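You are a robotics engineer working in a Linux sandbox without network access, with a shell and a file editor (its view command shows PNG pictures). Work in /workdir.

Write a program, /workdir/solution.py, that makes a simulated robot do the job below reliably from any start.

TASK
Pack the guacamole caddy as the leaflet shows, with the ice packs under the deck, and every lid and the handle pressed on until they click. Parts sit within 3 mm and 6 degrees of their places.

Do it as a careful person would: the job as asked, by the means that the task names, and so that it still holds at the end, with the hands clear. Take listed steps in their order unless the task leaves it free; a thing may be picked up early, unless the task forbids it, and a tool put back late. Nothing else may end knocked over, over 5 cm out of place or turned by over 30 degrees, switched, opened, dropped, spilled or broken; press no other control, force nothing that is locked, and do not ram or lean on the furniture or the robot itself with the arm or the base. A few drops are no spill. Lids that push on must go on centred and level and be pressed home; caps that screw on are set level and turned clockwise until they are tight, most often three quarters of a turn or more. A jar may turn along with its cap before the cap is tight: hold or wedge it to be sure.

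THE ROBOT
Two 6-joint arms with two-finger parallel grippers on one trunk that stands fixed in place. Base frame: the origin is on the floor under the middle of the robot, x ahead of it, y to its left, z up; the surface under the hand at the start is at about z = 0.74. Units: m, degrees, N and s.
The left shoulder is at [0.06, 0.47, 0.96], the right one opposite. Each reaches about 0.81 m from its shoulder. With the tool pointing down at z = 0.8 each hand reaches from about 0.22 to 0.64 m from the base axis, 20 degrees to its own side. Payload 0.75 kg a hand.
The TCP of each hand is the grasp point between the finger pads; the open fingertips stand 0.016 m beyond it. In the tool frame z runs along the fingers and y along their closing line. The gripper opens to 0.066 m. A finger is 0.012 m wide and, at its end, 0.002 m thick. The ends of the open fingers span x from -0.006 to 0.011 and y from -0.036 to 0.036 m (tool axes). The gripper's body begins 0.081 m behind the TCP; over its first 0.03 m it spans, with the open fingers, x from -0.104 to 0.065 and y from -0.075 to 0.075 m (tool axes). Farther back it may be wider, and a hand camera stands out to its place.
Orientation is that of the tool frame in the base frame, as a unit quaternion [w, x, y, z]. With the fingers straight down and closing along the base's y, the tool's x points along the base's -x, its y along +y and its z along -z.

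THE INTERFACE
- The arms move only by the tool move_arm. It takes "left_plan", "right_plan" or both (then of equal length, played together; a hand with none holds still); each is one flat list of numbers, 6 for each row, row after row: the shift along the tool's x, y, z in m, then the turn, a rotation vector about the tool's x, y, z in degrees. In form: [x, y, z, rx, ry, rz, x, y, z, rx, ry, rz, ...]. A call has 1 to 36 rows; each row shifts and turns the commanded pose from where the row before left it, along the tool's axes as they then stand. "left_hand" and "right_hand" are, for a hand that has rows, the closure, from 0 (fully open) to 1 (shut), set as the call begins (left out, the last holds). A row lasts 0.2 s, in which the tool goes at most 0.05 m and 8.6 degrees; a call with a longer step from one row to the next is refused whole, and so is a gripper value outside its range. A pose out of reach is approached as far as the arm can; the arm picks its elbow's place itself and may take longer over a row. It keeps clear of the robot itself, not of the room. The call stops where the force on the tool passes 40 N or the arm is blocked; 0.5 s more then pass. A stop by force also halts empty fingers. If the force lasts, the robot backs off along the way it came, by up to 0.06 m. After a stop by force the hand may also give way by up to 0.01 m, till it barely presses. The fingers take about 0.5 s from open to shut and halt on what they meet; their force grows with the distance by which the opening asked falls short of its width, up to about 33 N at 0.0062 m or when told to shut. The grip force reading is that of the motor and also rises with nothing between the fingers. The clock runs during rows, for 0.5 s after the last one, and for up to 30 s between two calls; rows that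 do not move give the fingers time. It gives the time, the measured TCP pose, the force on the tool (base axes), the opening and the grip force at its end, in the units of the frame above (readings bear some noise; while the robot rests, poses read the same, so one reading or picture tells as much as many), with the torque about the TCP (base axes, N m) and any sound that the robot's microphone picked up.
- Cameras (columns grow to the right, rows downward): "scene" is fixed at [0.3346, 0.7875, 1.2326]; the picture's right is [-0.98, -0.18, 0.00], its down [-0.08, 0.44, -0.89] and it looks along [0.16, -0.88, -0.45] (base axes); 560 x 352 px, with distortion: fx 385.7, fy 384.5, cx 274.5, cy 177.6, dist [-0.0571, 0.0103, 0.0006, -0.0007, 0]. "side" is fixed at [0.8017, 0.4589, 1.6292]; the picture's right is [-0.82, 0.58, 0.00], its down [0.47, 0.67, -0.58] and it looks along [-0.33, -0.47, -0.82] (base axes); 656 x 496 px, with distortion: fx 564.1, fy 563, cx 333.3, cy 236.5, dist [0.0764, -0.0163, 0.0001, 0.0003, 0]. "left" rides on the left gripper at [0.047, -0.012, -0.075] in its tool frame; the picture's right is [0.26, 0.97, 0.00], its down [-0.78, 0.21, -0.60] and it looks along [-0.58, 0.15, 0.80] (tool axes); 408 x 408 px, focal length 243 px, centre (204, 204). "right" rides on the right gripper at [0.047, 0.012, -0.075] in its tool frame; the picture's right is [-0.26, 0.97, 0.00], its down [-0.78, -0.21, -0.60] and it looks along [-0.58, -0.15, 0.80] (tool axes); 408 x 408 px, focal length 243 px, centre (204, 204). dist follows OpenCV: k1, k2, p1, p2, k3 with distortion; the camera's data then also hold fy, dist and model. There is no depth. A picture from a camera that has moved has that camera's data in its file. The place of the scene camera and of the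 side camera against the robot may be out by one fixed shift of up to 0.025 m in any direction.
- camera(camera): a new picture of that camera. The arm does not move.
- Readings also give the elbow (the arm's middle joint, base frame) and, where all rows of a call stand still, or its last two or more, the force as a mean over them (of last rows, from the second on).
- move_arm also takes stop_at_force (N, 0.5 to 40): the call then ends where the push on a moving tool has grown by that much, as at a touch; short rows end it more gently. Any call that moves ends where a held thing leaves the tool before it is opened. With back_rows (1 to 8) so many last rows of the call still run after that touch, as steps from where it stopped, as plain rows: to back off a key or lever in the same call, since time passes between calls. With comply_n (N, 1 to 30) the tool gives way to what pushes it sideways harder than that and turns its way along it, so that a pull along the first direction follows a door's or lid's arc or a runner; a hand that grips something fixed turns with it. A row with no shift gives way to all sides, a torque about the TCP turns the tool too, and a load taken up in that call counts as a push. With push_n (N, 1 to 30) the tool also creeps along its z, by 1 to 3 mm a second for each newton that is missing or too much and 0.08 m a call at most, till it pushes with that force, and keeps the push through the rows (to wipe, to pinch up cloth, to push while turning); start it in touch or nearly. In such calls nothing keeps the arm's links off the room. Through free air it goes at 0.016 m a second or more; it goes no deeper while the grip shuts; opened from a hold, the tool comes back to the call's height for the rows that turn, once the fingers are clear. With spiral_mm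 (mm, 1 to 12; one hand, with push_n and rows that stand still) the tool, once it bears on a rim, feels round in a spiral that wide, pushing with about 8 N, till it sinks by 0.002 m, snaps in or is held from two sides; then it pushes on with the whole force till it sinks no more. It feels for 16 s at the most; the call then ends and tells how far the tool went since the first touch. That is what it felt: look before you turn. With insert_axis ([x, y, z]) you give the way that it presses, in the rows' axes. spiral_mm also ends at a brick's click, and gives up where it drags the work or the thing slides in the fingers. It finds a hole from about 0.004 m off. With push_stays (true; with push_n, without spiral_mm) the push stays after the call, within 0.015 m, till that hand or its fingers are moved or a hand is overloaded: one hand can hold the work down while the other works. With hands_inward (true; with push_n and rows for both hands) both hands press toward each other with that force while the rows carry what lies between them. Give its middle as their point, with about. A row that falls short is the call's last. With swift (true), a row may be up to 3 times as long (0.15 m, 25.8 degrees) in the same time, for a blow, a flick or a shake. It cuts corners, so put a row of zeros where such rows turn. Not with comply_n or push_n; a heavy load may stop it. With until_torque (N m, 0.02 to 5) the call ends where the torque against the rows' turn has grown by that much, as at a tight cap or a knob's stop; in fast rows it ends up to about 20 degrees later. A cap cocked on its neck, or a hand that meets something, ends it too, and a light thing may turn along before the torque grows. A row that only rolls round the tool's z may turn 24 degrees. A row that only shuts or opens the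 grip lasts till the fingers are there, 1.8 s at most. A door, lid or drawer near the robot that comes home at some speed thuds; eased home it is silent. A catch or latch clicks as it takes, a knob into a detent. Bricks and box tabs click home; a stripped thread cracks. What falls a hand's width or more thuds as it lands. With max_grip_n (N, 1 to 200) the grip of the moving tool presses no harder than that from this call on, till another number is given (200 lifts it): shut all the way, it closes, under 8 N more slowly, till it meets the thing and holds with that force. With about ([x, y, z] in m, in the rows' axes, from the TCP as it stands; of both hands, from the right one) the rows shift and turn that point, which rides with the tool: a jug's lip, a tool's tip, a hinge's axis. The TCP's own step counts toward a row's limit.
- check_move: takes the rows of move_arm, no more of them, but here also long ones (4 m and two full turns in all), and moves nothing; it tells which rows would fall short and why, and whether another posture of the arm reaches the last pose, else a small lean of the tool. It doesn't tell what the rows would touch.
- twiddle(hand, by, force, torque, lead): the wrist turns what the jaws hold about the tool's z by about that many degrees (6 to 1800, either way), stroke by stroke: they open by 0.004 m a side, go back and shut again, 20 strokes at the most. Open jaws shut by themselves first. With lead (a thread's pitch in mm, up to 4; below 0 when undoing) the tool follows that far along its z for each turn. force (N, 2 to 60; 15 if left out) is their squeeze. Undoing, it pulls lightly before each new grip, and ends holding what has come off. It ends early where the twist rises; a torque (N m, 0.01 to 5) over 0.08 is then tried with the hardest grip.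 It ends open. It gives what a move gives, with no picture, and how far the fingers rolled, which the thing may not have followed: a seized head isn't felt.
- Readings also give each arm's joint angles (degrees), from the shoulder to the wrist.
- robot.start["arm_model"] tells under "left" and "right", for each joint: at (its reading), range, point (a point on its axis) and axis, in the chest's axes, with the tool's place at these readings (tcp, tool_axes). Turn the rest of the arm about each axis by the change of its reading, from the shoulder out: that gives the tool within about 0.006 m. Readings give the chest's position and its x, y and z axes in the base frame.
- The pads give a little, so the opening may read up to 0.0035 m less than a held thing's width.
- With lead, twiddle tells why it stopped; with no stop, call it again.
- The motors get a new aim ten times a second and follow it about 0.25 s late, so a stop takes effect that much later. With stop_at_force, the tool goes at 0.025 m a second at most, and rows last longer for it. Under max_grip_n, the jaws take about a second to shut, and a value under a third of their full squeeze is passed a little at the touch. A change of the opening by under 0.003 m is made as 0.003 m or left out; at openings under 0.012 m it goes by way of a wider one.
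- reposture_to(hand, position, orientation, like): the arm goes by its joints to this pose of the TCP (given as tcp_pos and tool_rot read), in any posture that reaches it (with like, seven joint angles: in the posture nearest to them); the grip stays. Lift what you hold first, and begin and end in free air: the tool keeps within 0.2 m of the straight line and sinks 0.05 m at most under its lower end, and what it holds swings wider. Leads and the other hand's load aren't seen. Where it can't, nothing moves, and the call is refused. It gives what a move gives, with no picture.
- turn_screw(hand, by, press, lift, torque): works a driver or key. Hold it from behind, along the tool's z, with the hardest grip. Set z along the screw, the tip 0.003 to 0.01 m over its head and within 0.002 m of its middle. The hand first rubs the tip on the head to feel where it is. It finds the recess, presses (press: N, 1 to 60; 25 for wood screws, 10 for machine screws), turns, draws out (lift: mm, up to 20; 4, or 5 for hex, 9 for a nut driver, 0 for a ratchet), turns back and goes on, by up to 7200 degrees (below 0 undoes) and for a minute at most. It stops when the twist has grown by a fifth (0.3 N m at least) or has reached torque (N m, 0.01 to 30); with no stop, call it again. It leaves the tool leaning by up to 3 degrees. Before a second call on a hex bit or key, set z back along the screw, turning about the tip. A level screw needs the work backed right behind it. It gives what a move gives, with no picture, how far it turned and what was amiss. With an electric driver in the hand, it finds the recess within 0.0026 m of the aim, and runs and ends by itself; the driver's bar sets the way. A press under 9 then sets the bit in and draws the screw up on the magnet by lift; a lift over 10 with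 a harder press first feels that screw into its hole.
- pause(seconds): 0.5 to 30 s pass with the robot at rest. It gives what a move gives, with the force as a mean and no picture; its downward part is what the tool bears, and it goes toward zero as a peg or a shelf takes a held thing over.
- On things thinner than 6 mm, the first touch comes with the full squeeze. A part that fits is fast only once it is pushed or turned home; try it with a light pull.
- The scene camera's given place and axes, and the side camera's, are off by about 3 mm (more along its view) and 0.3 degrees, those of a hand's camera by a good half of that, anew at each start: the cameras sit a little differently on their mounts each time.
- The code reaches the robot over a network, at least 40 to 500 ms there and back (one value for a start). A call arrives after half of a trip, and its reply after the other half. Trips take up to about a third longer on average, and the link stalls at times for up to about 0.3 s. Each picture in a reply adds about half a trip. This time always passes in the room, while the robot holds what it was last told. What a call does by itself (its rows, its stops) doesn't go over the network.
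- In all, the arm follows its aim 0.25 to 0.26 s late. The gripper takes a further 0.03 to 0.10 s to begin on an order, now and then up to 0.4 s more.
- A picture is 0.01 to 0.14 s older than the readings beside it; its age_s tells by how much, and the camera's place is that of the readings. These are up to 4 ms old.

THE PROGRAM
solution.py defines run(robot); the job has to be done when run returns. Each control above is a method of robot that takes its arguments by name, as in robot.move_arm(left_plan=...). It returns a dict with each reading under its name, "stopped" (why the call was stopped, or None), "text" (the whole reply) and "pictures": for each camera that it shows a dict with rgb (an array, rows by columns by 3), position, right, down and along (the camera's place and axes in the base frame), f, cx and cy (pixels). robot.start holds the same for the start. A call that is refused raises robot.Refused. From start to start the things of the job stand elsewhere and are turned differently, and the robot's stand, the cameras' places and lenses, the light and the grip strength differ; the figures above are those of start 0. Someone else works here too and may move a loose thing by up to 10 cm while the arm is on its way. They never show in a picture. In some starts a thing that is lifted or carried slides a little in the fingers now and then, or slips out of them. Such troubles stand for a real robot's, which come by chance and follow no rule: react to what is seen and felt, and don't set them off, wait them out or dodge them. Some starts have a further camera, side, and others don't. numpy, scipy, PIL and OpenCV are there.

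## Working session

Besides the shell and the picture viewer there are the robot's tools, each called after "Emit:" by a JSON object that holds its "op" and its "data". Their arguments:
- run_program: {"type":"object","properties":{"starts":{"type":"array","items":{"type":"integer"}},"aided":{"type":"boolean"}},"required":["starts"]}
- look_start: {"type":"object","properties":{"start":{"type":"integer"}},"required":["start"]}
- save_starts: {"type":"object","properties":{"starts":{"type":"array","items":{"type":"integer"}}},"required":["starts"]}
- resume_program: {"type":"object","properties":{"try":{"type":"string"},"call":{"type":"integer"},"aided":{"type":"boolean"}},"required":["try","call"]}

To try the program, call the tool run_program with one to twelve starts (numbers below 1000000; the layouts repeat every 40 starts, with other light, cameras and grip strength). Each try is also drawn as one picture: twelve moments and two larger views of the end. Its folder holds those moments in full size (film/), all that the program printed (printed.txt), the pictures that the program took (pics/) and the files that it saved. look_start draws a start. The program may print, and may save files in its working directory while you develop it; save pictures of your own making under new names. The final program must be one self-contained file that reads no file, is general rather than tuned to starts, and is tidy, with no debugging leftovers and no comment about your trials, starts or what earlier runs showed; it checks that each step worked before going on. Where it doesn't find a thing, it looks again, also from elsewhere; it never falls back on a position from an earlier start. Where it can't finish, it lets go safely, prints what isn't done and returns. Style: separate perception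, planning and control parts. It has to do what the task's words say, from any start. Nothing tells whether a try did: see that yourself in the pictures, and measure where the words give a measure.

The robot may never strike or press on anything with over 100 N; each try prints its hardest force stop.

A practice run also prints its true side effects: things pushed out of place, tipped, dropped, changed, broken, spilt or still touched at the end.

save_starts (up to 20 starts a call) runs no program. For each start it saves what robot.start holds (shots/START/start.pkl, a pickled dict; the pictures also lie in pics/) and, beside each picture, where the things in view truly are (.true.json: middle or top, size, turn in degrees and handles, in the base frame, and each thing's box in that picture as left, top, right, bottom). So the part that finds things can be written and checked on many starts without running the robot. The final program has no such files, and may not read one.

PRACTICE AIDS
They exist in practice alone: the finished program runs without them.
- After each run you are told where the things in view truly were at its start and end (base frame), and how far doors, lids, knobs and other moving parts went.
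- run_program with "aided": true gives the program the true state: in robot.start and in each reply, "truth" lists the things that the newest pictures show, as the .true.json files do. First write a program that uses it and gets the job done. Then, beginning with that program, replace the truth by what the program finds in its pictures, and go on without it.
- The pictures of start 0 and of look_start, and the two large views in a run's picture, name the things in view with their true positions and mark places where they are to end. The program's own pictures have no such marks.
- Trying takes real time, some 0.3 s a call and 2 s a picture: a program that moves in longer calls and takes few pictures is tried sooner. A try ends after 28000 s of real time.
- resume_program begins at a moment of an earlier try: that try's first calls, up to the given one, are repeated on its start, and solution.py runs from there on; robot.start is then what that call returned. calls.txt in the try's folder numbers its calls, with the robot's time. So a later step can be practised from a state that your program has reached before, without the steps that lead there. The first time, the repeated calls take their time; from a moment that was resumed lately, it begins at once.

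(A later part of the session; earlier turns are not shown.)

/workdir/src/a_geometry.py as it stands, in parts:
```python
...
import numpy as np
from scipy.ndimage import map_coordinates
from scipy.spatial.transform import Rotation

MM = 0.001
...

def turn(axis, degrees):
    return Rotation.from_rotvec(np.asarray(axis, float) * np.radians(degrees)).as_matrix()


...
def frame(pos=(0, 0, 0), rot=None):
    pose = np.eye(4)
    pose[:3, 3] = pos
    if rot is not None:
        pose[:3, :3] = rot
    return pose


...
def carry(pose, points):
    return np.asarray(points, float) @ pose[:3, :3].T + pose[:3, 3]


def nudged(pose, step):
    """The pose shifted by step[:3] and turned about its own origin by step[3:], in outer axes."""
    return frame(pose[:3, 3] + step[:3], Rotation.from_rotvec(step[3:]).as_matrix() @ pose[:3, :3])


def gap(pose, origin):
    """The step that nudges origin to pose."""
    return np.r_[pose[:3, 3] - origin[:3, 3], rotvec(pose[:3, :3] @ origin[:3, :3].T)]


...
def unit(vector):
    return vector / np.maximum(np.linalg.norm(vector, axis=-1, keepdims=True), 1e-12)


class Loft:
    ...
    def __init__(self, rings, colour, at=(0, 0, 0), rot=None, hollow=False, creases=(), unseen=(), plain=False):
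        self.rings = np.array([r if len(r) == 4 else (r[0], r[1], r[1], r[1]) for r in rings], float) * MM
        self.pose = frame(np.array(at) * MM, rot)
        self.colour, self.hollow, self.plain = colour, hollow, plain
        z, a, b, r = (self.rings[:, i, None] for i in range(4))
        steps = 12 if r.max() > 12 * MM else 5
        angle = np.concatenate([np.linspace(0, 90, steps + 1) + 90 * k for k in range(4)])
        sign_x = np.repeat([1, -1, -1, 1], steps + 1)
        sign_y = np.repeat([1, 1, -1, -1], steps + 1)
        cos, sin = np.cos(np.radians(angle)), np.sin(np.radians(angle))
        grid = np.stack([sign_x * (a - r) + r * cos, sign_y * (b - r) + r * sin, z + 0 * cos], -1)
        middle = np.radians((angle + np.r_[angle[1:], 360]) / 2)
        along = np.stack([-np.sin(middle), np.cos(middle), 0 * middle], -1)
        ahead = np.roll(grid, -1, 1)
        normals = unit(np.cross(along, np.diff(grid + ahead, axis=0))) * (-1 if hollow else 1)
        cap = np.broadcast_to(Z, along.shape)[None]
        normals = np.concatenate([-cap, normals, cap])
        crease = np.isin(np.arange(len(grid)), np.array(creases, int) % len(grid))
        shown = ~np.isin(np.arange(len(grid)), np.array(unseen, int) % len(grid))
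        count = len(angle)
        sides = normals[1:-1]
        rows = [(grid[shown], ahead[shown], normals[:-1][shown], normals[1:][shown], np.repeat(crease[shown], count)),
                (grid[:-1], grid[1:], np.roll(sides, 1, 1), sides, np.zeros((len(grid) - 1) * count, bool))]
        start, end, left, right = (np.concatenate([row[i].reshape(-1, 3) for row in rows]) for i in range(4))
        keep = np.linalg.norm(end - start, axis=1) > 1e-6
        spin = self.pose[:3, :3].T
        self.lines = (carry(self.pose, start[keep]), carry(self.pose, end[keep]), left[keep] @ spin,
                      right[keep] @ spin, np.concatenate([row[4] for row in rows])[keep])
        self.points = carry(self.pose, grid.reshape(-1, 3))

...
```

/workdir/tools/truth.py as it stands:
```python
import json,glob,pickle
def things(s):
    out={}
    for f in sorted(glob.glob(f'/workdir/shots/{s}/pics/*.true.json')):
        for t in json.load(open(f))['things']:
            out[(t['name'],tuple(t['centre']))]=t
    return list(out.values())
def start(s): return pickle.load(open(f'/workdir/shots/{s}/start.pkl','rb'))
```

View /workdir/view/a.png

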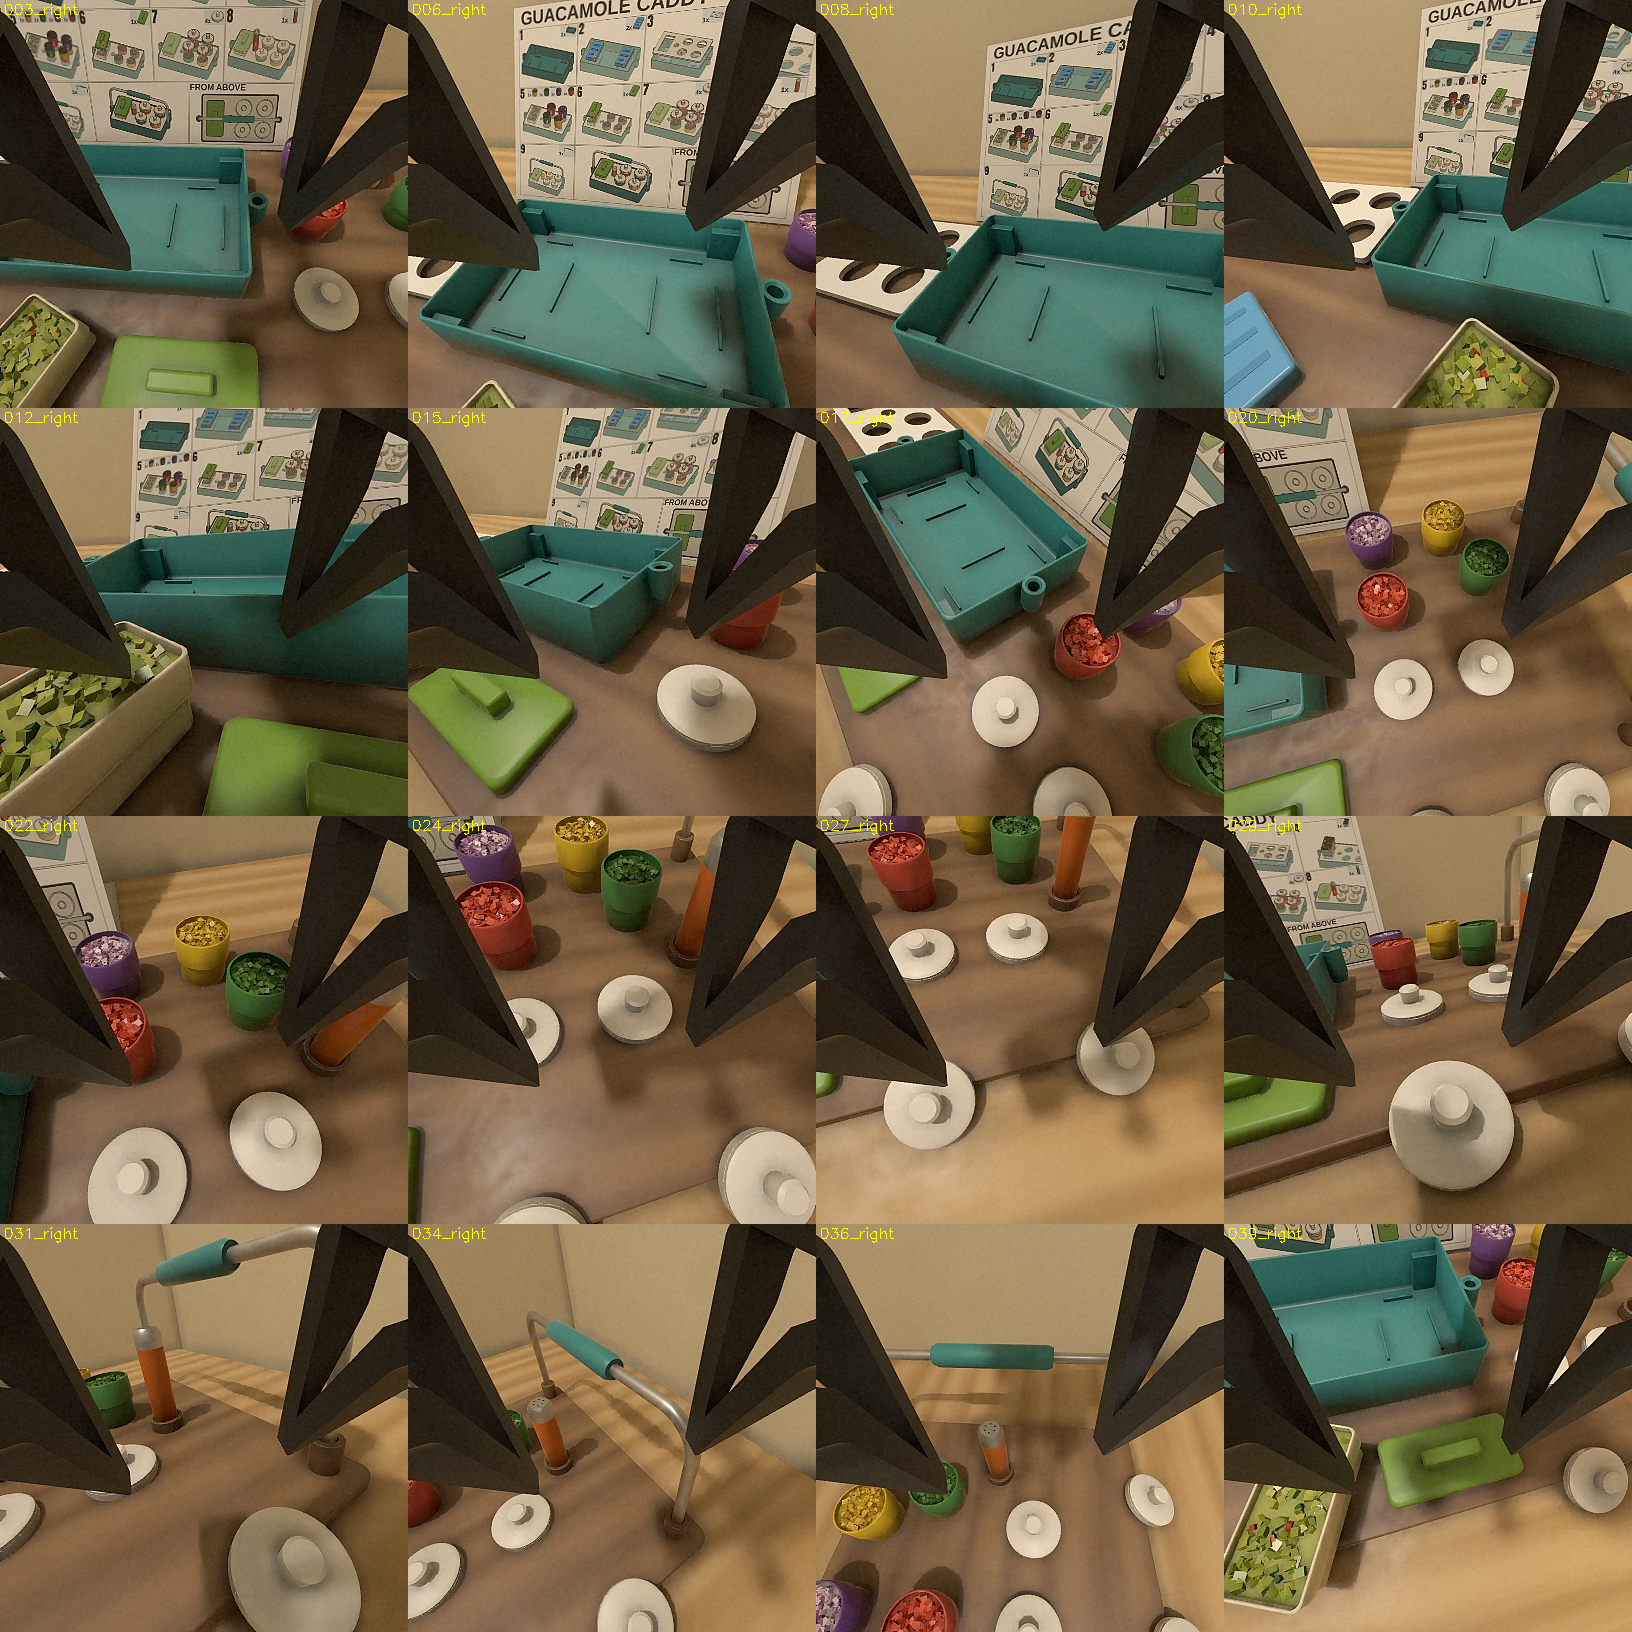

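```bash
cd /workdir/tools; python3 -c "
import truth,pickle,numpy as np
np.set_printoptions(linewidth=200,suppress=True,precision=2)
s=truth.start(0); print(s.keys())
for k,v in s['arm_model']['right'].items(): print(k,v)
print(s['arm_model'].keys())
for i in (1,2,11): s=truth.start(i); print(s['chest position'],s['chest axes'],s['right_tcp_pos'],s['left_tcp_pos'],s['arm_model']['right']['point'][:2],list(s['pictures']))
print(truth.start(0)['text'])
L=pickle.load(open('../runs/007_start0/log.pkl','rb'))
print(L['log'][5][4]['text']); print(L['log'][5][4].keys()); print(L['pics'][0]['keys'], L['pics'][0]['pic'].keys())
print(truth.things(0)[:3])
D=pickle.load(open('/tmp/D.pkl','rb')); print(type(D),len(D),[np.shape(d) for d in D[:5]])
"

```

```text
dict_keys(['stopped', 'text', 't', 'left_tcp_pos', 'left_tool_rot', 'left_ft_force', 'left_torque', 'left_gripper_width', 'left_gripper_force', 'left_joint angles', 'left_elbow', 'right_tcp_pos', 'right_tool_rot', 'right_ft_force', 'right_torque', 'right_gripper_width', 'right_gripper_force', 'right_joint angles', 'right_elbow', 'chest position', 'chest axes', 'pictures', 'arm_model'])
at [25.72, 10.38, 0.0, 86.63, 0.02, 83.67, 25.6]
range [[-175.0, 175.0], [-104.0, 70.0], [0.0, 0.0], [2.0, 178.0], [-175.0, 175.0], [-105.0, 126.0], [-175.0, 175.0]]
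point [[0.06, -0.47, -0.0481], [0.06, -0.47, 0.0], [0.06, -0.47, 0.0], [0.1615, -0.4211, 0.2844], [0.3403, -0.335, 0.26], [0.4297, -0.2919, 0.2478], [0.4286, -0.2924, 0.143]]
axis [[0.0, 0.0, 1.0], [-0.434, 0.9009, 0.0], [0.0, 0.0, 0.0], [-0.434, 0.9009, 0.0], [0.8942, 0.4308, -0.122], [-0.434, 0.9009, 0.0003], [-0.0108, -0.0049, -0.9999]]
slides [False, False, False, False, False, False, False]
tcp [0.4276, -0.2929, 0.048]
tool_axes [[-0.9999, -0.0013, 0.01], [-0.0014, 1.0, -0.0049], [-0.01, -0.0049, -0.9999]]
dict_keys(['left', 'right'])
[0.0001, 0.0001, 0.9601] [[1.0, 0.0, 0.0], [0.0, 1.0, 0.0], [0.0, 0.0, 1.0]] [0.3735, -0.2544, 1.0783] [0.3499, 0.0578, 1.0228] [[0.06, -0.47, -0.0481], [0.06, -0.47, 0.0]] ['scene', 'right', 'left', 'side']
[0.0001, -0.0, 0.96] [[1.0, 0.0, 0.0], [0.0, 1.0, 0.0], [0.0, 0.0, 1.0]] [0.4224, -0.3217, 0.9991] [0.3414, 0.0947, 1.0346] [[0.06, -0.47, -0.0481], [0.06, -0.47, 0.0]] ['scene', 'right', 'left', 'side']
[0.0, 0.0002, 0.96] [[1.0, 0.0004, 0.0], [-0.0004, 1.0, 0.0], [0.0, 0.0, 1.0]] [0.3354, -0.2497, 1.0929] [0.3486, 0.0629, 1.0194] [[0.06, -0.47, -0.0481], [0.06, -0.47, 0.0]] ['scene', 'right', 'left', 'side']
t: 0.0
left_tcp_pos: [0.3503, 0.0501, 1.0119]
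left_tool_rot: [-0.005, 0.001, 1.0, 0.006]
left_ft_force: [0.1, 0.4, -0.3]
left_torque: [0.0, -0.03, 0.04]
left_gripper_width: 0.0659
left_gripper_force: 0.1
left_joint angles: [55.3, 33.5, 0.0, 49.8, 0.1, 97.5, 55.2]
left_elbow: [0.183, 0.2929, 1.1772]
right_tcp_pos: [0.4275, -0.293, 1.0079]
right_tool_rot: [-0.005, -0.001, 1.0, -0.003]
right_ft_force: [-0.6, 0.3, -1.3]
right_torque: [-0.01, -0.01, -0.01]
right_gripper_width: 0.0659
right_gripper_force: 0.0
right_joint angles: [25.7, 10.4, 0.0, 86.6, 0.0, 83.7, 25.6]
right_elbow: [0.1612, -0.421, 1.244]
chest position: [0.0001, -0.0001, 0.9601]
chest axes: [[1.0, 0.0, 0.0], [0.0, 1.0, 0.0], [0.0, 0.0, 1.0]]
t: 7.7
left_tcp_pos: [0.3011, 0.2513, 0.9987]
left_tool_rot: [-0.003, 0.0, 1.0, 0.001]
left_ft_force: [2.5, -1.9, 0.6]
left_torque: [0.08, 0.04, 0.0]
left_gripper_width: 0.0659
left_gripper_force: 0.1
left_joint angles: [42.1, -4.8, 0.0, 107.4, 0.2, 77.8, 42.0]
left_elbow: [0.0851, 0.4471, 1.2643]
right_tcp_pos: [0.5224, -0.15, 0.8919]
right_tool_rot: [0.089, -0.255, 0.962, 0.024]
right_ft_force: [0.8, 0.8, 0.8]
right_torque: [-0.01, 0.07, -0.01]
right_gripper_width: 0.0659
right_gripper_force: 0.1
right_joint angles: [35.0, 38.6, 0.0, 64.7, -1.0, 66.1, 5.6]
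right_elbow: [0.2509, -0.3359, 1.157]
right joints allow a turn about the tool's z of: [170.0, -180.0]
chest position: [0.0001, -0.0001, 0.9601]
chest axes: [[1.0, 0.0, 0.0], [0.0, 1.0, 0.0], [0.0, 0.0, 1.0]]
dict_keys(['stopped', 'text', 't', 'left_tcp_pos', 'left_tool_rot', 'left_ft_force', 'left_torque', 'left_gripper_width', 'left_gripper_force', 'left_joint angles', 'left_elbow', 'right_tcp_pos', 'right_tool_rot', 'right_ft_force', 'right_torque', 'right_gripper_width', 'right_gripper_force', 'right_joint angles', 'right_elbow', "right joints allow a turn about the tool's z of", 'chest position', 'chest axes', 'pictures'])
['stopped', 'text', 'taken', 'pictures'] dict_keys(['position', 'right', 'down', 'along', 'f', 'cx', 'cy', 'age_s', 'rgb'])
[{'name': 'blue ice pack', 'centre': [0.489, 0.295, 0.761], 'size': [0.055, 0.11, 0.018], 'yaw': -26.0, 'tilt': 0, 'foot_top_z': [0.752, 0.77], 'box': [410, 351, 462, 425]}, {'name': 'blue ice pack', 'centre': [0.465, 0.118, 0.761], 'size': [0.055, 0.11, 0.018], 'yaw': -20.0, 'tilt': 0, 'foot_top_z': [0.752, 0.77], 'box': [355, 269, 402, 331]}, {'name': 'white cup deck', 'centre': [0.65, 0.195, 0.765], 'size': [0.254, 0.152, 0.008], 'yaw': -90.0, 'tilt': 0, 'foot_top_z': [0.761, 0.769], 'box': [234, 310, 403, 494]}]
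<class 'list'> 145 [(5, 6), (5, 6), (5, 6), (5, 6), (5, 6)]
```

```bash
cd /workdir/tools; cat > /tmp/b.py <<'E'
import sys; sys.path.insert(0,'/workdir/tools')
import pickle,numpy as np
np.set_printoptions(linewidth=220,suppress=True,precision=2)
D=np.array(pickle.load(open('/tmp/D.pkl','rb')))
q,dq,e,tau,qc=[D[:,i] for i in range(5)]
print('small steps: dq | cmd-q | tau')
for i in range(0,50): print(i,q[i,:3],dq[i],e[i],tau[i])
for j in range(6):
    for s in (1,-1):
        k=(dq[:,j]*s>0.8)
        r1=np.sin(np.radians(q[:,1]+11.3)); r2=np.cos(np.radians(q[:,1]+q[:,2]-90))
        A=np.c_[np.ones(len(q)),r1,r2][k]
        x=np.linalg.lstsq(A,e[k,j],rcond=None)[0]
        print(j,s,k.sum(),'mean',e[k,j].mean().round(2),'sd',e[k,j].std().round(2),'fit',x,'res',(A@x-e[k,j]).std().round(2))
k=np.abs(dq[:,1])>.8
o=np.argsort(q[k,1]); print(np.c_[q[k,1],dq[k,1],e[k,1],tau[k,1],dq[k,2],e[k,2],tau[k,2]][o])
E
python3 /tmp/b.py
```

```text
small steps: dq | cmd-q | tau
0 [34.97 38.07 63.59] [-0.06  0.26 -0.38  0.12 -0.65 -0.34] [ 0.18  0.35  0.55 -0.01 -0.43 -0.15] [-0.26 -0.87 -0.18 -0.02  0.27  0.05]
1 [35.   38.07 64.12] [ 0.04 -0.01  0.53  0.01 -0.78  0.16] [ 0.14  0.56  0.43 -0.02 -0.27 -0.29] [-0.29 -0.75 -0.66 -0.06 -0.18 -0.02]
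2 [35.   38.23 64.51] [-0.01  0.16  0.39 -0.   -0.55  0.  ] [ 0.15  0.61  0.43 -0.02 -0.33 -0.28] [ 0.17 -0.98 -0.85  0.09 -0.26  0.01]
3 [35.02 38.65 64.61] [ 0.02  0.42  0.1  -0.07 -0.38 -0.09] [ 0.13  0.42  0.72  0.04 -0.56 -0.18] [ 0.1  -0.46 -0.5   0.07 -0.19  0.01]
4 [35.   38.67 65.31] [-0.02  0.03  0.7   0.07 -0.87 -0.03] [ 0.14  0.63  0.38 -0.04 -0.29 -0.14] [-0.61 -0.54 -0.55 -0.16 -0.17  0.05]
5 [34.99 38.92 65.65] [-0.01  0.25  0.34 -0.   -0.59  0.  ] [ 0.15  0.63  0.39 -0.04 -0.29 -0.14] [-0.16 -0.78 -0.66 -0.02 -0.17  0.02]
6 [34.99 39.33 65.65] [ 0.    0.41 -0.   -0.   -0.41  0.01] [ 0.15  0.47  0.73 -0.04 -0.47 -0.13] [-0.14 -0.88 -0.47 -0.04  0.02  0.02]
7 [35.04 39.68 65.87] [ 0.05  0.35  0.22 -0.09 -0.42  0.09] [ 0.1   0.37  0.83  0.04 -0.63 -0.21] [ 0.08 -0.71 -0.51  0.05 -0.05 -0.01]
8 [35.03 39.72 65.89] [-0.01  0.04  0.02  0.04  0.06  0.  ] [ 0.11  0.08  0.49  0.   -0.11 -0.22] [-0.18  0.54  0.64  0.    0.25 -0.01]
9 [35.02 39.68 66.03] [-0.01 -0.03  0.14  0.02  0.26 -0.02] [ 0.12 -0.14  0.02 -0.01  0.22 -0.21] [-0.05  0.45  0.5   0.04  0.17  0.01]
10 [35.04 39.69 65.88] [ 0.02  0.01 -0.15 -0.02  0.75  0.02] [ 0.11 -0.39 -0.19  0.02  0.06 -0.24] [0.46 1.01 1.41 0.18 0.7  0.  ]
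11 [35.04 39.64 65.62] [ 0.01 -0.05 -0.26 -0.07  0.46  0.02] [ 0.1  -0.57 -0.3   0.09  0.21 -0.28] [-0.59  0.65  1.12 -0.16  0.62  0.  ]
12 [35.04 39.66 65.02] [-0.    0.02 -0.6   0.06  0.69 -0.14] [ 0.1  -0.81 -0.08  0.04  0.12 -0.14] [-0.19  0.59  0.71 -0.01  0.28  0.05]
13 [35.04 39.73 64.44] [ 0.    0.07 -0.58  0.01  0.88  0.13] [ 0.1  -1.1   0.11  0.03 -0.15 -0.28] [-0.19  0.77  0.81 -0.06  0.3   0.01]
14 [35.07 39.72 64.09] [ 0.03 -0.01 -0.35 -0.07  0.51 -0.07] [ 0.07 -1.3   0.06  0.1  -0.04 -0.23] [0.02 0.96 1.13 0.05 0.5  0.02]
15 [35.04 39.71 63.63] [-0.03 -0.01 -0.46  0.05  0.58 -0.05] [ 0.1  -1.49  0.09  0.06  0.   -0.18] [0.04 0.86 0.74 0.07 0.18 0.  ]
16 [35.06 39.77 62.21] [ 0.02  0.06 -1.42  0.01  0.73  0.08] [ 0.1  -0.61 -0.17  0.05  0.02 -0.26] [-0.61  1.06  1.33 -0.18  0.65  0.02]
17 [35.06 39.74 60.58] [ 0.01 -0.03 -1.63  0.01  0.68 -0.02] [ 0.1   0.38 -0.28  0.04  0.11 -0.24] [-0.86  0.38  1.37 -0.28  0.99  0.  ]
18 [35.07 40.61 58.76] [ 0.01  0.86 -1.82 -0.04  0.85  0.  ] [ 0.11  0.5  -0.25  0.08  0.07 -0.25] [-0.5   0.97  1.64 -0.15  1.    0.  ]
19 [35.08 41.59 56.96] [ 0.01  0.98 -1.8   0.    0.82 -0.  ] [ 0.11  0.54 -0.32  0.08  0.09 -0.24] [-0.64  0.27  1.24 -0.19  0.97  0.04]
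20 [35.09 42.65 55.29] [ 0.01  1.07 -1.68  0.    0.61 -0.  ] [ 0.11  0.54 -0.58  0.08  0.36 -0.25] [-0.26  0.49  1.63 -0.08  1.26  0.01]
21 [35.11 43.78 53.22] [ 0.02  1.13 -2.07  0.    0.94 -0.  ] [ 0.11  0.51 -0.53  0.08  0.34 -0.25] [0.31 0.57 1.63 0.19 1.23 0.03]
22 [35.11 44.7  51.44] [ 0.    0.92 -1.78  0.    0.86 -0.02] [ 0.12  0.74 -0.88  0.08  0.46 -0.24] [-0.12  0.62  1.76  0.    1.38  0.02]
23 [35.15 46.05 48.9 ] [ 0.04  1.35 -2.54 -0.11  1.22  0.04] [ 0.09  0.59 -0.59  0.19  0.28 -0.28] [-0.2   0.9   1.62 -0.03  1.13  0.02]
24 [35.12 46.02 50.12] [-0.03 -0.03  1.22  0.1  -0.61 -0.03] [ 0.11 -0.59  0.44  0.09 -0.14 -0.25] [-0.18 -0.86 -1.31 -0.04 -0.81  0.03]
25 [35.12 45.91 52.1 ] [-0.01 -0.12  1.98 -0.   -0.88 -0.06] [ 0.1  -1.62  0.58  0.09 -0.24 -0.18] [ 0.   -0.5  -1.56 -0.03 -1.22 -0.01]
26 [35.14 45.38 54.03] [ 0.02 -0.53  1.93 -0.03 -0.78  0.05] [ 0.06 -2.19  0.68  0.12 -0.39 -0.23] [-0.02 -0.53 -1.89  0.03 -1.49  0.03]
27 [35.15 44.32 55.99] [ 0.01 -1.06  1.97 -0.01 -0.91  0.03] [ 0.04 -2.19  0.65  0.12 -0.36 -0.25] [-0.07  0.02 -1.52 -0.04 -1.38 -0.01]
28 [35.09 43.15 58.01] [-0.06 -1.17  2.01  0.12 -0.88 -0.07] [ 0.09 -2.04  0.5   0.   -0.32 -0.18] [-0.23 -0.65 -1.82 -0.08 -1.33  0.01]
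29 [35.14 42.34 59.69] [ 0.05 -0.81  1.68 -0.12 -0.83 -0.02] [ 0.03 -2.22  0.61  0.12 -0.29 -0.16] [ 0.05 -0.21 -1.53  0.   -1.23 -0.01]
30 [35.11 41.15 61.57] [-0.03 -1.19  1.88  0.11 -0.72 -0.05] [ 0.05 -1.99  0.47  0.   -0.34 -0.11] [-0.04 -0.83 -1.95  0.01 -1.29  0.01]
31 [35.09 40.33 63.12] [-0.02 -0.82  1.55 -0.   -0.73 -0.01] [ 0.05 -2.11  0.6  -0.   -0.35 -0.1 ] [ 0.4  -0.35 -1.72  0.15 -1.29  0.02]
32 [35.28 40.2  63.38] [ 0.19 -0.13  0.26 -0.03 -0.12  0.2 ] [ 0.3  -2.    0.39 -0.05 -0.24  0.16] [-0.    0.3  -1.14 -0.01 -1.07 -0.04]
33 [35.72 40.11 63.49] [ 0.44 -0.08  0.11 -0.07 -0.02  0.46] [ 0.3  -1.94  0.3  -0.07 -0.23  0.16] [ 0.59  0.31 -1.32  0.23 -1.22  0.03]
34 [36.21 40.11 63.49] [ 0.49 -0.01 -0.   -0.07  0.02  0.52] [ 0.24 -1.94  0.33 -0.07 -0.25  0.1 ] [ 0.61 -0.22 -0.94  0.17 -0.71 -0.  ]
35 [36.64 40.02 63.58] [ 0.43 -0.09  0.09 -0.11 -0.1   0.46] [ 0.25 -1.85  0.24 -0.04 -0.14  0.1 ] [-0.18  0.62 -0.05 -0.02 -0.33  0.01]
36 [37.06 40.08 63.44] [ 0.42  0.06 -0.14 -0.06  0.1   0.44] [ 0.26 -1.91  0.38 -0.06 -0.22  0.12] [ 0.36  0.26 -0.24  0.16 -0.37  0.02]
37 [37.58 40.04 63.43] [ 0.52 -0.04 -0.   -0.24 -0.01  0.59] [ 0.18 -1.86  0.36  0.1  -0.19 -0.01] [ 0.24  0.53 -0.23  0.09 -0.45  0.02]
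38 [38.02 39.87 63.61] [ 0.45 -0.17  0.18 -0.   -0.15  0.45] [ 0.17 -1.67  0.15  0.02 -0.02 -0.  ] [-0.31  1.11  0.5  -0.07 -0.11 -0.01]
39 [38.5  39.93 63.49] [ 0.47  0.06 -0.12 -0.07  0.08  0.49] [ 0.13 -1.71  0.23  0.02 -0.06 -0.04] [-0.07  0.36 -0.12 -0.01 -0.33  0.  ]
40 [38.39 39.87 63.49] [-0.1  -0.06 -0.    0.03  0.05 -0.26] [-0.2  -1.67  0.28  0.07 -0.15 -0.24] [ 0.22  0.59 -0.25  0.1  -0.51  0.04]
41 [37.97 39.85 63.47] [-0.43 -0.02 -0.01 -0.1  -0.04 -0.4 ] [-0.21 -1.66  0.32  0.25 -0.14 -0.3 ] [-0.47  0.42 -0.13 -0.16 -0.31 -0.01]
42 [37.55 39.86 63.46] [-0.42  0.02 -0.02  0.07 -0.02 -0.43] [-0.23 -1.69  0.36  0.26 -0.14 -0.32] [-0.09 -0.02 -0.7  -0.08 -0.61  0.  ]
43 [37.09 39.81 63.48] [-0.46 -0.05  0.02  0.07  0.02 -0.49] [-0.2  -1.65  0.34  0.27 -0.18 -0.3 ] [-0.08  0.05 -0.91 -0.07 -0.79 -0.01]
44 [36.67 39.8  63.48] [-0.42 -0.01 -0.    0.07  0.   -0.44] [-0.22 -1.63  0.34  0.28 -0.19 -0.32] [-0.06  0.04 -0.75 -0.04 -0.65  0.01]
45 [36.23 39.77 63.5 ] [-0.43 -0.04  0.03  0.07 -0.   -0.46] [-0.22 -1.59  0.3   0.29 -0.18 -0.32] [-0.09 -0.28 -1.18 -0.05 -0.86 -0.  ]
46 [35.88 39.75 63.47] [-0.35 -0.01 -0.03  0.06  0.04 -0.48] [-0.3  -1.55  0.3   0.31 -0.22 -0.3 ] [ 0.74 -0.08 -0.87  0.2  -0.67 -0.02]
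47 [35.23 39.73 63.55] [-0.65 -0.02  0.08  0.21 -0.11 -0.6 ] [-0.09 -1.51  0.18  0.18 -0.09 -0.16] [ 0.1   0.34 -0.41 -0.01 -0.48 -0.03]
48 [ 30.91  16.93 102.27] [ -4.32 -22.8   38.73 -18.7  -17.79  79.63] [-0.25 -1.68  0.8  -0.25 -0.55  0.33] [ 0.79 -0.18 -1.33  0.14 -0.85  0.03]
49 [ 30.89  17.06 101.93] [-0.02  0.13 -0.34 -1.4  -3.71  1.43] [ 0.21  0.85 -0.49 -0.76 -0.27  0.93] [-0.09  0.63  1.45  0.2   0.77  0.02]
0 1 29 mean 0.1 sd 0.19 fit [-1.53  0.07  1.68] res 0.18
0 -1 41 mean -0.24 sd 0.17 fit [ 0.51  0.07 -0.82] res 0.17
1 1 38 mean 0.74 sd 0.19 fit [-0.62 -0.54  1.71] res 0.17
1 -1 37 mean -1.26 sd 0.67 fit [-1.82 -2.17  1.53] res 0.53
2 1 38 mean 0.38 sd 0.29 fit [ 0.54  0.42 -0.37] res 0.27
2 -1 52 mean -0.6 sd 0.32 fit [ 4.5   0.52 -5.56] res 0.29
3 1 35 mean 0.32 sd 0.36 fit [-0.41  1.17  0.29] res 0.3
3 -1 39 mean 0.03 sd 0.36 fit [-0.4   0.47  0.26] res 0.35
4 1 43 mean 0.34 sd 0.28 fit [-6.62 -0.72  7.56] res 0.21
4 -1 39 mean -0.24 sd 0.28 fit [ 0.74 -0.31 -0.91] res 0.27
5 1 44 mean 0.11 sd 0.33 fit [-0.78 -0.2   1.03] res 0.33
5 -1 40 mean -0.22 sd 0.34 fit [-0.02 -0.64  0.06] res 0.32
[[-11.06 -18.07  -0.95  -0.12  27.61   0.3   -1.2 ]
 [ -7.78   3.38   0.83   0.67  -6.85  -0.66   1.67]
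 [ -3.27 -15.52  -1.16   0.1   21.79   0.55  -0.92]
 [ -2.51  -5.03  -1.34   0.08   5.03   0.31  -0.72]
 [  0.1    2.62   1.22   0.39 -15.05  -1.03   1.18]
 [  0.44 -24.8   -0.83   0.33  35.99  -0.21  -0.78]
 [  1.07 -11.88  -1.11  -0.05  23.08   0.23  -1.32]
 [  2.09   1.64   0.7    0.42  -2.22  -0.49   1.31]
 [  2.51 -16.14  -1.16  -0.16  38.22   0.45  -1.17]
 [  3.03  -0.81   0.92  -0.44  16.01   0.09  -0.25]
 [  3.84  -1.32  -0.83   0.67  -0.16  -1.28   0.29]
 [  4.32 -17.07  -1.41  -0.16  20.4    0.59  -1.44]
 [  4.52  -5.24  -1.56   0.3    4.83   0.38  -0.84]
 [  5.16  -0.98   1.07   0.39  -1.51  -0.99   1.26]
 [  5.71   2.98   0.73   0.61  -4.13  -0.31   1.43]
 [  5.92  -1.64  -1.24   0.28   1.93   0.41  -1.23]
 [  6.14   1.81   0.62   0.52  -2.05  -0.35   1.34]
 [  6.64   3.61   0.84   0.02  -3.11  -0.33   0.74]
 [  6.75  -1.42  -0.39   0.3   -5.64  -0.39   0.64]
 [  7.     1.3    0.78   0.63  -1.84  -0.52   1.63]
 [  7.3   -1.49  -1.17  -0.32   0.4    0.39  -1.5 ]
 [  7.44   7.34   0.7    0.26   0.09  -0.81   1.29]
 [  7.56 -16.78  -1.28   0.31  32.02   0.53  -0.82]
 [  7.94   2.02   0.79  -0.09   7.12  -0.05   0.95]
 [  8.18  -7.15  -1.32   0.32  18.39   0.3   -1.01]
 [  8.69   2.08   0.58  -0.46   3.39   0.63  -0.46]
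 [  8.79  -5.5   -1.1    0.67  -1.03  -0.24   0.74]
 [  9.18  -1.74  -1.28  -0.02   2.13   0.27  -1.13]
 [  9.3    1.86   0.69  -0.02  -0.24  -0.54   0.71]
 [  9.76 -21.63  -1.45   0.21  43.62   0.16  -0.93]
 [ 10.91  -2.24  -0.74   0.87  -1.69  -0.96   0.8 ]
 [ 11.03   3.09   0.83   0.07  -5.57  -0.36   0.87]
 [ 12.25  20.02   1.03   0.37 -18.12  -0.68   1.27]
 [ 12.7   -1.75  -1.42   0.03   2.32   0.41  -1.09]
 [ 12.91  -3.82  -1.11   1.06 -10.91  -1.14   0.82]
 [ 13.11  -3.94  -1.19   0.71  -7.1   -0.81   0.62]
 [ 13.66  -7.59  -1.39  -0.16   7.94   0.23  -1.54]
 [ 13.91   7.27   0.7    0.52 -17.88  -0.31   1.61]
 [ 14.29  -1.2   -1.52  -0.46   3.07   0.31  -1.37]
 [ 14.69   5.99   0.74   0.09  -2.51  -0.13   1.09]
 [ 14.95   2.25   0.5    0.38   6.67   0.22   1.42]
 [ 15.33   1.67   0.89   0.55  -4.49  -0.88   1.37]
 [ 15.49  -1.04  -1.36   1.11  -2.39  -0.02   0.65]
 [ 16.35  15.55   0.59   0.42 -19.77  -0.48   1.56]
 [ 16.53   2.63   0.78   0.3   -2.31  -0.59   1.41]
 [ 16.72   1.77   0.81   0.21  -1.77  -0.26   1.19]
 [ 16.93 -22.8   -1.68  -0.18  38.73   0.8   -1.33]
 [ 18.77   9.6    1.21   0.86 -15.53  -1.14   1.83]
 [ 18.93  -2.47  -1.69   0.82 -10.31  -0.44   0.69]
 [ 20.34  11.04   0.67   0.46 -23.04  -0.3    1.28]
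 [ 20.52   9.49   0.59   0.46 -19.66  -0.45   1.33]
 [ 21.23  -2.    -1.46   0.6    1.23  -0.37   0.43]
 [ 21.39   1.05   0.6    0.17  -1.85  -0.18   1.56]
 [ 21.46  -8.75  -1.58  -0.13  20.77   0.66  -1.59]
 [ 23.23   2.7    0.83   0.06  -4.73  -0.82   1.15]
 [ 24.33   5.56   1.16   0.64  -9.62  -1.23   1.57]
 [ 25.25  -0.98  -1.97  -0.02   3.56   1.1   -1.52]
 [ 25.86   9.36   0.75   0.28  -7.43  -0.69   1.32]
 [ 26.23  18.92   0.64   0.78 -19.47  -0.18   1.55]
 [ 30.22  -4.65  -1.43  -0.15  14.18  -0.1   -1.39]
 [ 31.39   5.07   0.64   0.62  -8.19  -0.79   1.68]
 [ 34.    29.47   1.03   0.6  -46.58  -1.36   1.17]
 [ 34.86   0.87   0.65   0.62  -4.96  -1.17   1.41]
 [ 36.19  39.46   0.54   0.71 -46.04  -0.32   1.61]
 [ 40.33  -0.82  -2.11  -0.35   1.55   0.6   -1.72]
 [ 40.61   0.86   0.5    0.97  -1.82  -0.25   1.64]
 [ 41.15  -1.19  -1.99  -0.83   1.88   0.47  -1.95]
 [ 41.59   0.98   0.54   0.27  -1.8   -0.32   1.24]
 [ 42.34  -0.81  -2.22  -0.21   1.68   0.61  -1.53]
 [ 42.65   1.07   0.54   0.49  -1.68  -0.58   1.63]
 [ 43.15  -1.17  -2.04  -0.65   2.01   0.5   -1.82]
 [ 43.78   1.13   0.51   0.57  -2.07  -0.53   1.63]
 [ 44.32  -1.06  -2.19   0.02   1.97   0.65  -1.52]
 [ 44.7    0.92   0.74   0.62  -1.78  -0.88   1.76]
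 [ 46.05   1.35   0.59   0.9   -2.54  -0.59   1.62]]
```

```bash
cd /workdir; python3 - <<'E'
import re
s=open('src/a_geometry.py').read()
s=s.replace('''def turn(axis, degrees):
    return Rotation.from_rotvec(np.asarray(axis, float) * np.radians(degrees)).as_matrix()
''','''def spin(vector):
    return cv2.Rodrigues(np.array(vector, float))[0]


def turn(axis, degrees):
    return spin(np.asarray(axis, float) * np.radians(degrees))
''').replace("Rotation.from_rotvec(step[3:]).as_matrix() @","spin(step[3:]) @").replace('''        spin = self.pose[:3, :3].T
        self.lines = (carry(self.pose, start[keep]), carry(self.pose, end[keep]), left[keep] @ spin,
                      right[keep] @ spin,''','''        outward = self.pose[:3, :3].T
        self.lines = (carry(self.pose, start[keep]), carry(self.pose, end[keep]), left[keep] @ outward,
                      right[keep] @ outward,''').replace("from scipy.ndimage import map_coordinates\n","")
open('src/a_geometry.py','w').write(s)
E
mkdir -p exp; cat > exp/servo1.py <<'E'
import pickle,time
class Linkage:
    def __init__(self, model, chest):
        point = np.array(model["point"])
        upper, fore = point[3] - point[1], point[5] - point[3]
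        self.shoulder = np.array(chest) + point[1]
        self.upper, self.fore = np.linalg.norm(upper), np.linalg.norm(fore)
        self.hand = np.linalg.norm(model["tcp"] - point[5])
        self.bend = np.degrees(np.arctan2(upper[:2] @ unit(fore[:2]), upper[2])) - model["at"][1]
        self.limits = np.array(model["range"])[[0, 1, 3, 4, 5, 6]]
        self.links = (0 * Z, self.upper * turn(Y, self.bend)[:, 2], 0 * Z, self.fore * Z, 0 * Z, self.hand * Z)

    def forward(self, q):
        rot, place, axes, points = np.eye(3), self.shoulder, [], []
        for axis, angle, link in zip((Z, Y, Y, Z, Y, Z), q, self.links):
            axes.append(rot @ axis)
            points.append(place)
            rot = rot @ turn(axis, angle)
            place = place + rot @ link
        return frame(place, rot), np.hstack([np.cross(axes, place - np.array(points)), axes]).T

    def span(self, pose):
        return np.linalg.norm(pose[:3, 3] - self.hand * pose[:3, 2] - self.shoulder)

    def solve(self, pose):
        x, y, z = pose[:3, 3] - self.hand * pose[:3, 2] - self.shoulder
        span = min(np.sqrt(x * x + y * y + z * z), self.upper + self.fore - MM)
        bearing, slope = np.degrees([np.arctan2(y, x), np.arctan2(np.hypot(x, y), z)])
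        up, down = (np.degrees(np.arccos((a * a + span * span - b * b) / (2 * a * span)))
                    for a, b in ((self.upper, self.fore), (self.fore, self.upper)))
        wrist = (turn(Z, bearing) @ turn(Y, slope + down)).T @ pose[:3, :3]
        return np.r_[bearing, slope - up - self.bend, up + down + self.bend,
                     np.degrees([np.arctan2(wrist[1, 2], wrist[0, 2]), np.arccos(np.clip(wrist[2, 2], -1, 1)),
                                 np.arctan2(wrist[2, 1], -wrist[2, 0])])]
def tool(pos,az=0,pitch=0,lean=0):
    return frame(pos,turn(Z,az)@turn(Y,180-pitch)@turn(X,lean))
LOG=[];PICS=[]
class Arm:
    def __init__(s,robot,side):
        s.robot,s.side=robot,side
        s.link=Linkage(robot.start['arm_model'][side],robot.start['chest position'])
        s.read(robot.start); s.aim=s.pose.copy(); s.offset=np.zeros(6); s.extra=np.zeros(6)
    def read(s,r):
        w,x,y,z=r[s.side+'_tool_rot']; s.pose=frame(r[s.side+'_tcp_pos'],Rotation.from_quat([x,y,z,w]).as_matrix())
        s.q=s.link.solve(s.pose); s.r=r; s.force=np.array(r[s.side+'_ft_force'])
    def lead(s,q,way):
        up=np.array([.25,.7,.5,.12,.3,.15]); down=np.array([-.25,-1.15-.023*q[1],-.55,-.12,-.35,-.25])
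        return (up+down)/2+s.offset+way*((up-down)/2+s.extra)
    def send(s,aims,tag='',**kw):
        rows=[]
        for q in aims:
            goal=s.link.forward(q)[0]; step=gap(goal,s.aim)
            n=int(np.ceil(max(np.linalg.norm(step[:3])/.048,np.degrees(np.linalg.norm(step[3:]))/8.3,1e-6)))
            for i in range(n):
                R=s.aim[:3,:3].T; rows.append(np.r_[R@step[:3],np.degrees(R@step[3:])]/n); s.aim=nudged(s.aim,step/n)
        q0=s.q
        for i in range(0,len(rows),36):
            s.read(s.robot.move_arm(**{s.side+'_plan':np.concatenate(rows[i:i+36]).tolist()},**kw))
        LOG.append(dict(tag=tag,q0=q0,q=s.q,aims=np.array(aims),r={k:v for k,v in s.r.items() if k!='pictures'}))
        if s.r['stopped']: print('STOP',s.r['stopped'],s.r['text'])
    def drive(s,track,tag='',hold=2,relax=True):
        track=[s.q]+list(track); ways=[]; way=np.zeros(6); held=s.q.copy()
        for q in track[1:]:
            m=np.abs(q-held)>.02; way=np.where(m,np.sign(q-held),way); held=np.where(m,q,held); ways.append(way)
        aims=[q+s.lead(q,w) for q,w in zip(track,[ways[0]]+ways)]
        aims+=[aims[-1]]*hold+([track[-1]+s.lead(track[-1],0)] if relax else [])
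        s.send(aims,tag); LOG[-1].update(goal=track[-1],way=way,offset=s.offset.copy(),extra=s.extra.copy())
        short=(track[-1]-s.q)*np.abs(way)
        s.offset+=.3*short; s.extra+=.15*short*way
    def line(s,goal,step=.035,tag='',**kw):
        d=gap(goal,s.pose); n=int(np.ceil(max(np.linalg.norm(d[:3])/step,np.degrees(np.linalg.norm(d[3:]))/7)))
        t=np.arange(1,n+1)/n
        if n>1 or np.linalg.norm(d[:3])>.01: t=np.r_[t[:-1],1-.4/n,1-.1/n,1]
        s.drive([s.link.solve(nudged(s.pose,d*k)) for k in t],tag,**kw)
    def trim(s,goal,tag='',**kw):
        dq=s.link.solve(goal)-s.q; free=np.abs(dq)>[.25,.12,.6,0,0,0]
        J=s.link.forward(s.q)[1]; W=np.r_[[1/.0003]*3,[1/.01]*3]
        dq=np.zeros(6); dq[free]=np.degrees(np.linalg.lstsq(J[:,free]*W[:,None],gap(goal,s.pose)*W,rcond=None)[0])
        dq[np.abs(dq)<.06]=0
        s.drive([s.q+dq],tag,**kw)
    def err(s,goal):
        d=gap(s.pose,goal); return np.r_[d[:3]*1000,np.degrees(d[3:])].round(1)
    def grip(s,c,n=4): s.send([s.link.solve(s.aim)]*n,'grip',**{s.side+'_hand':c})
    def pic(s,tag=''):
        r=s.robot.camera(camera=s.side); PICS.append(dict(cam=s.side,tag=tag,pic=r['pictures'][s.side],truth=r.get('truth'),read=LOG[-1]['r'],taken=r.get('taken')))
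def run(robot):
    np.set_printoptions(linewidth=200,suppress=True,precision=2)
    T={t['name']:t for t in robot.start['truth']}
    A=Arm(robot,'right'); B=Arm(robot,'left'); print(A.q,B.q)
    B.line(tool([.3,.3,1.0],-30))
    rng=np.random.default_rng(1)
    for i in range(10):
        P=np.array([rng.uniform(.45,.55),rng.uniform(-.22,-.1),.89]); az=rng.uniform(20,40); p=rng.uniform(10,22)
        G=tool(P,az,p)
        if A.link.span(G)>.59: G=tool(P-[.04,.03,0],az,p)
        A.line(nudged(G,np.r_[rng.normal(size=2)*.02-.03,.04,0,0,0]),tag='far'); A.line(G,.012,'near'); print(i,'line',A.err(G),A.link.span(G).round(3))
        for k in range(3): A.trim(G,'trim'); print('   trim',A.err(G))
        if i<3: A.pic()
        for k in range(3):
            G=nudged(G,np.r_[0,0,-.005,0,0,0]); A.trim(G,'down'); print('   down',A.err(G))
    G=tool([.50,-.13,.88],30,15)
    for d in ([0,0,.02],[0,0,-.02],[.016,.012,0],[-.016,-.012,0],[-.012,.016,0],[.012,-.016,0]):
        A.line(nudged(G,np.r_[d,0,0,0])); A.line(G,.01); A.pic('play')
    # press on the table
    for P,az,p in (([.35,-.25,.80],35,0),([.33,-.02,.80],45,15)):
        A.line(tool(np.array(P)+[0,0,.1],az,p)); A.grip(1); A.line(tool(P,az,p))
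        for z in (.775,.765,.76,.755,.75,.745):
            A.line(tool(P[:2]+[z],az,p),relax=False); print('z',z,A.pose[2,3].round(4),A.force)
            if A.pose[2,3]>z+.004: break
        q=A.q.copy(); J=A.link.forward(q)[1]; tau=J.T@np.r_[0,0,-1,0,0,0]; print('tau per N',tau,A.offset,A.extra)
        A.offset*=0; A.extra*=0
        K=np.array([43,265,227,10,37,10.])
        base=q+A.lead(q,np.sign(tau)*(np.abs(tau)>.01))
        for F in (0,5,10,20,30,20,10,0):
            A.send([base+np.degrees(tau*F/K)]*4,'press'); print('F',F,A.force,A.r['right_torque'],'dq',A.q-q,'lead',A.link.solve(A.aim)-A.q,A.err(A.link.forward(q)[0]))
        base=base+np.degrees(tau*15/K)
        for j in (0,1,2,4):
            for d in (1,-1,0):
                A.send([base+np.eye(6)[j]*d]*4,'poke'); print('j',j,d,A.force,A.r['right_torque'],'dq',A.q-q,'lead',A.link.solve(A.aim)-A.q)
        A.line(tool(np.array(P)+[0,0,.1],az,p)); A.offset*=0; A.extra*=0
    # drag the base
    A.grip(.55); c=next(np.array(t['centre']) for n,t in T.items() if 'caddy' in n) if any('caddy' in n for n in T) else np.array([.62,-.1,.78])
    P=np.r_[c[0]-.079,c[1]-.07,.81]
    A.line(tool(P+[0,0,.08],90,10)); A.line(tool(P,90,10),.015); A.grip(1,6); print('width',A.r['right_gripper_width'])
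    A.line(tool(P+[-.06,-.03,0],125,10),.008); print(A.force); A.grip(.6); A.line(tool(P+[-.06,-.03,.12],125,10))
    A.pic()
    pickle.dump(dict(log=LOG,pics=PICS,start=robot.start),open('log.pkl','wb'))
E
cat src/a_geometry.py exp/servo1.py > solution.py; python3 -c "
exec(open('solution.py').read())
import sys; sys.path.insert(0,'tools'); import truth
class R: start=truth.start(0)
for h in ('right','left'):
    a=Arm(R,h); print(a.q, a.link.bend, a.link.upper,a.link.fore,a.link.hand, gap(a.link.forward(a.q)[0],a.pose))
print(tool([0,0,0],30,20).round(2))
"
```

```text
[ 2.57657193e+01  1.03490537e+01  8.67101281e+01 -6.15822337e-02
  8.36061834e+01  2.56583410e+01] 11.231028865953876 0.30590328536973904 0.29993906047729096 0.19981353807988084 [ 5.55111512e-17  5.55111512e-17  0.00000000e+00  4.74695569e-17
 -9.42969113e-17 -3.12973103e-17]
[-5.53137070e+01  3.35638936e+01  4.98523675e+01 -7.96398786e-02
  9.74752119e+01 -5.52088621e+01] 11.22098276926684 0.3058937887568167 0.29994057744826724 0.19972428495303218 [5.55111512e-17 4.16333634e-17 0.00000000e+00 1.67054793e-16
 1.14342314e-16 8.13885308e-17]
[[-0.81 -0.5   0.3   0.  ]
 [-0.47  0.87  0.17  0.  ]
 [-0.34  0.   -0.94  0.  ]
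 [ 0.    0.    0.    1.  ]]
```

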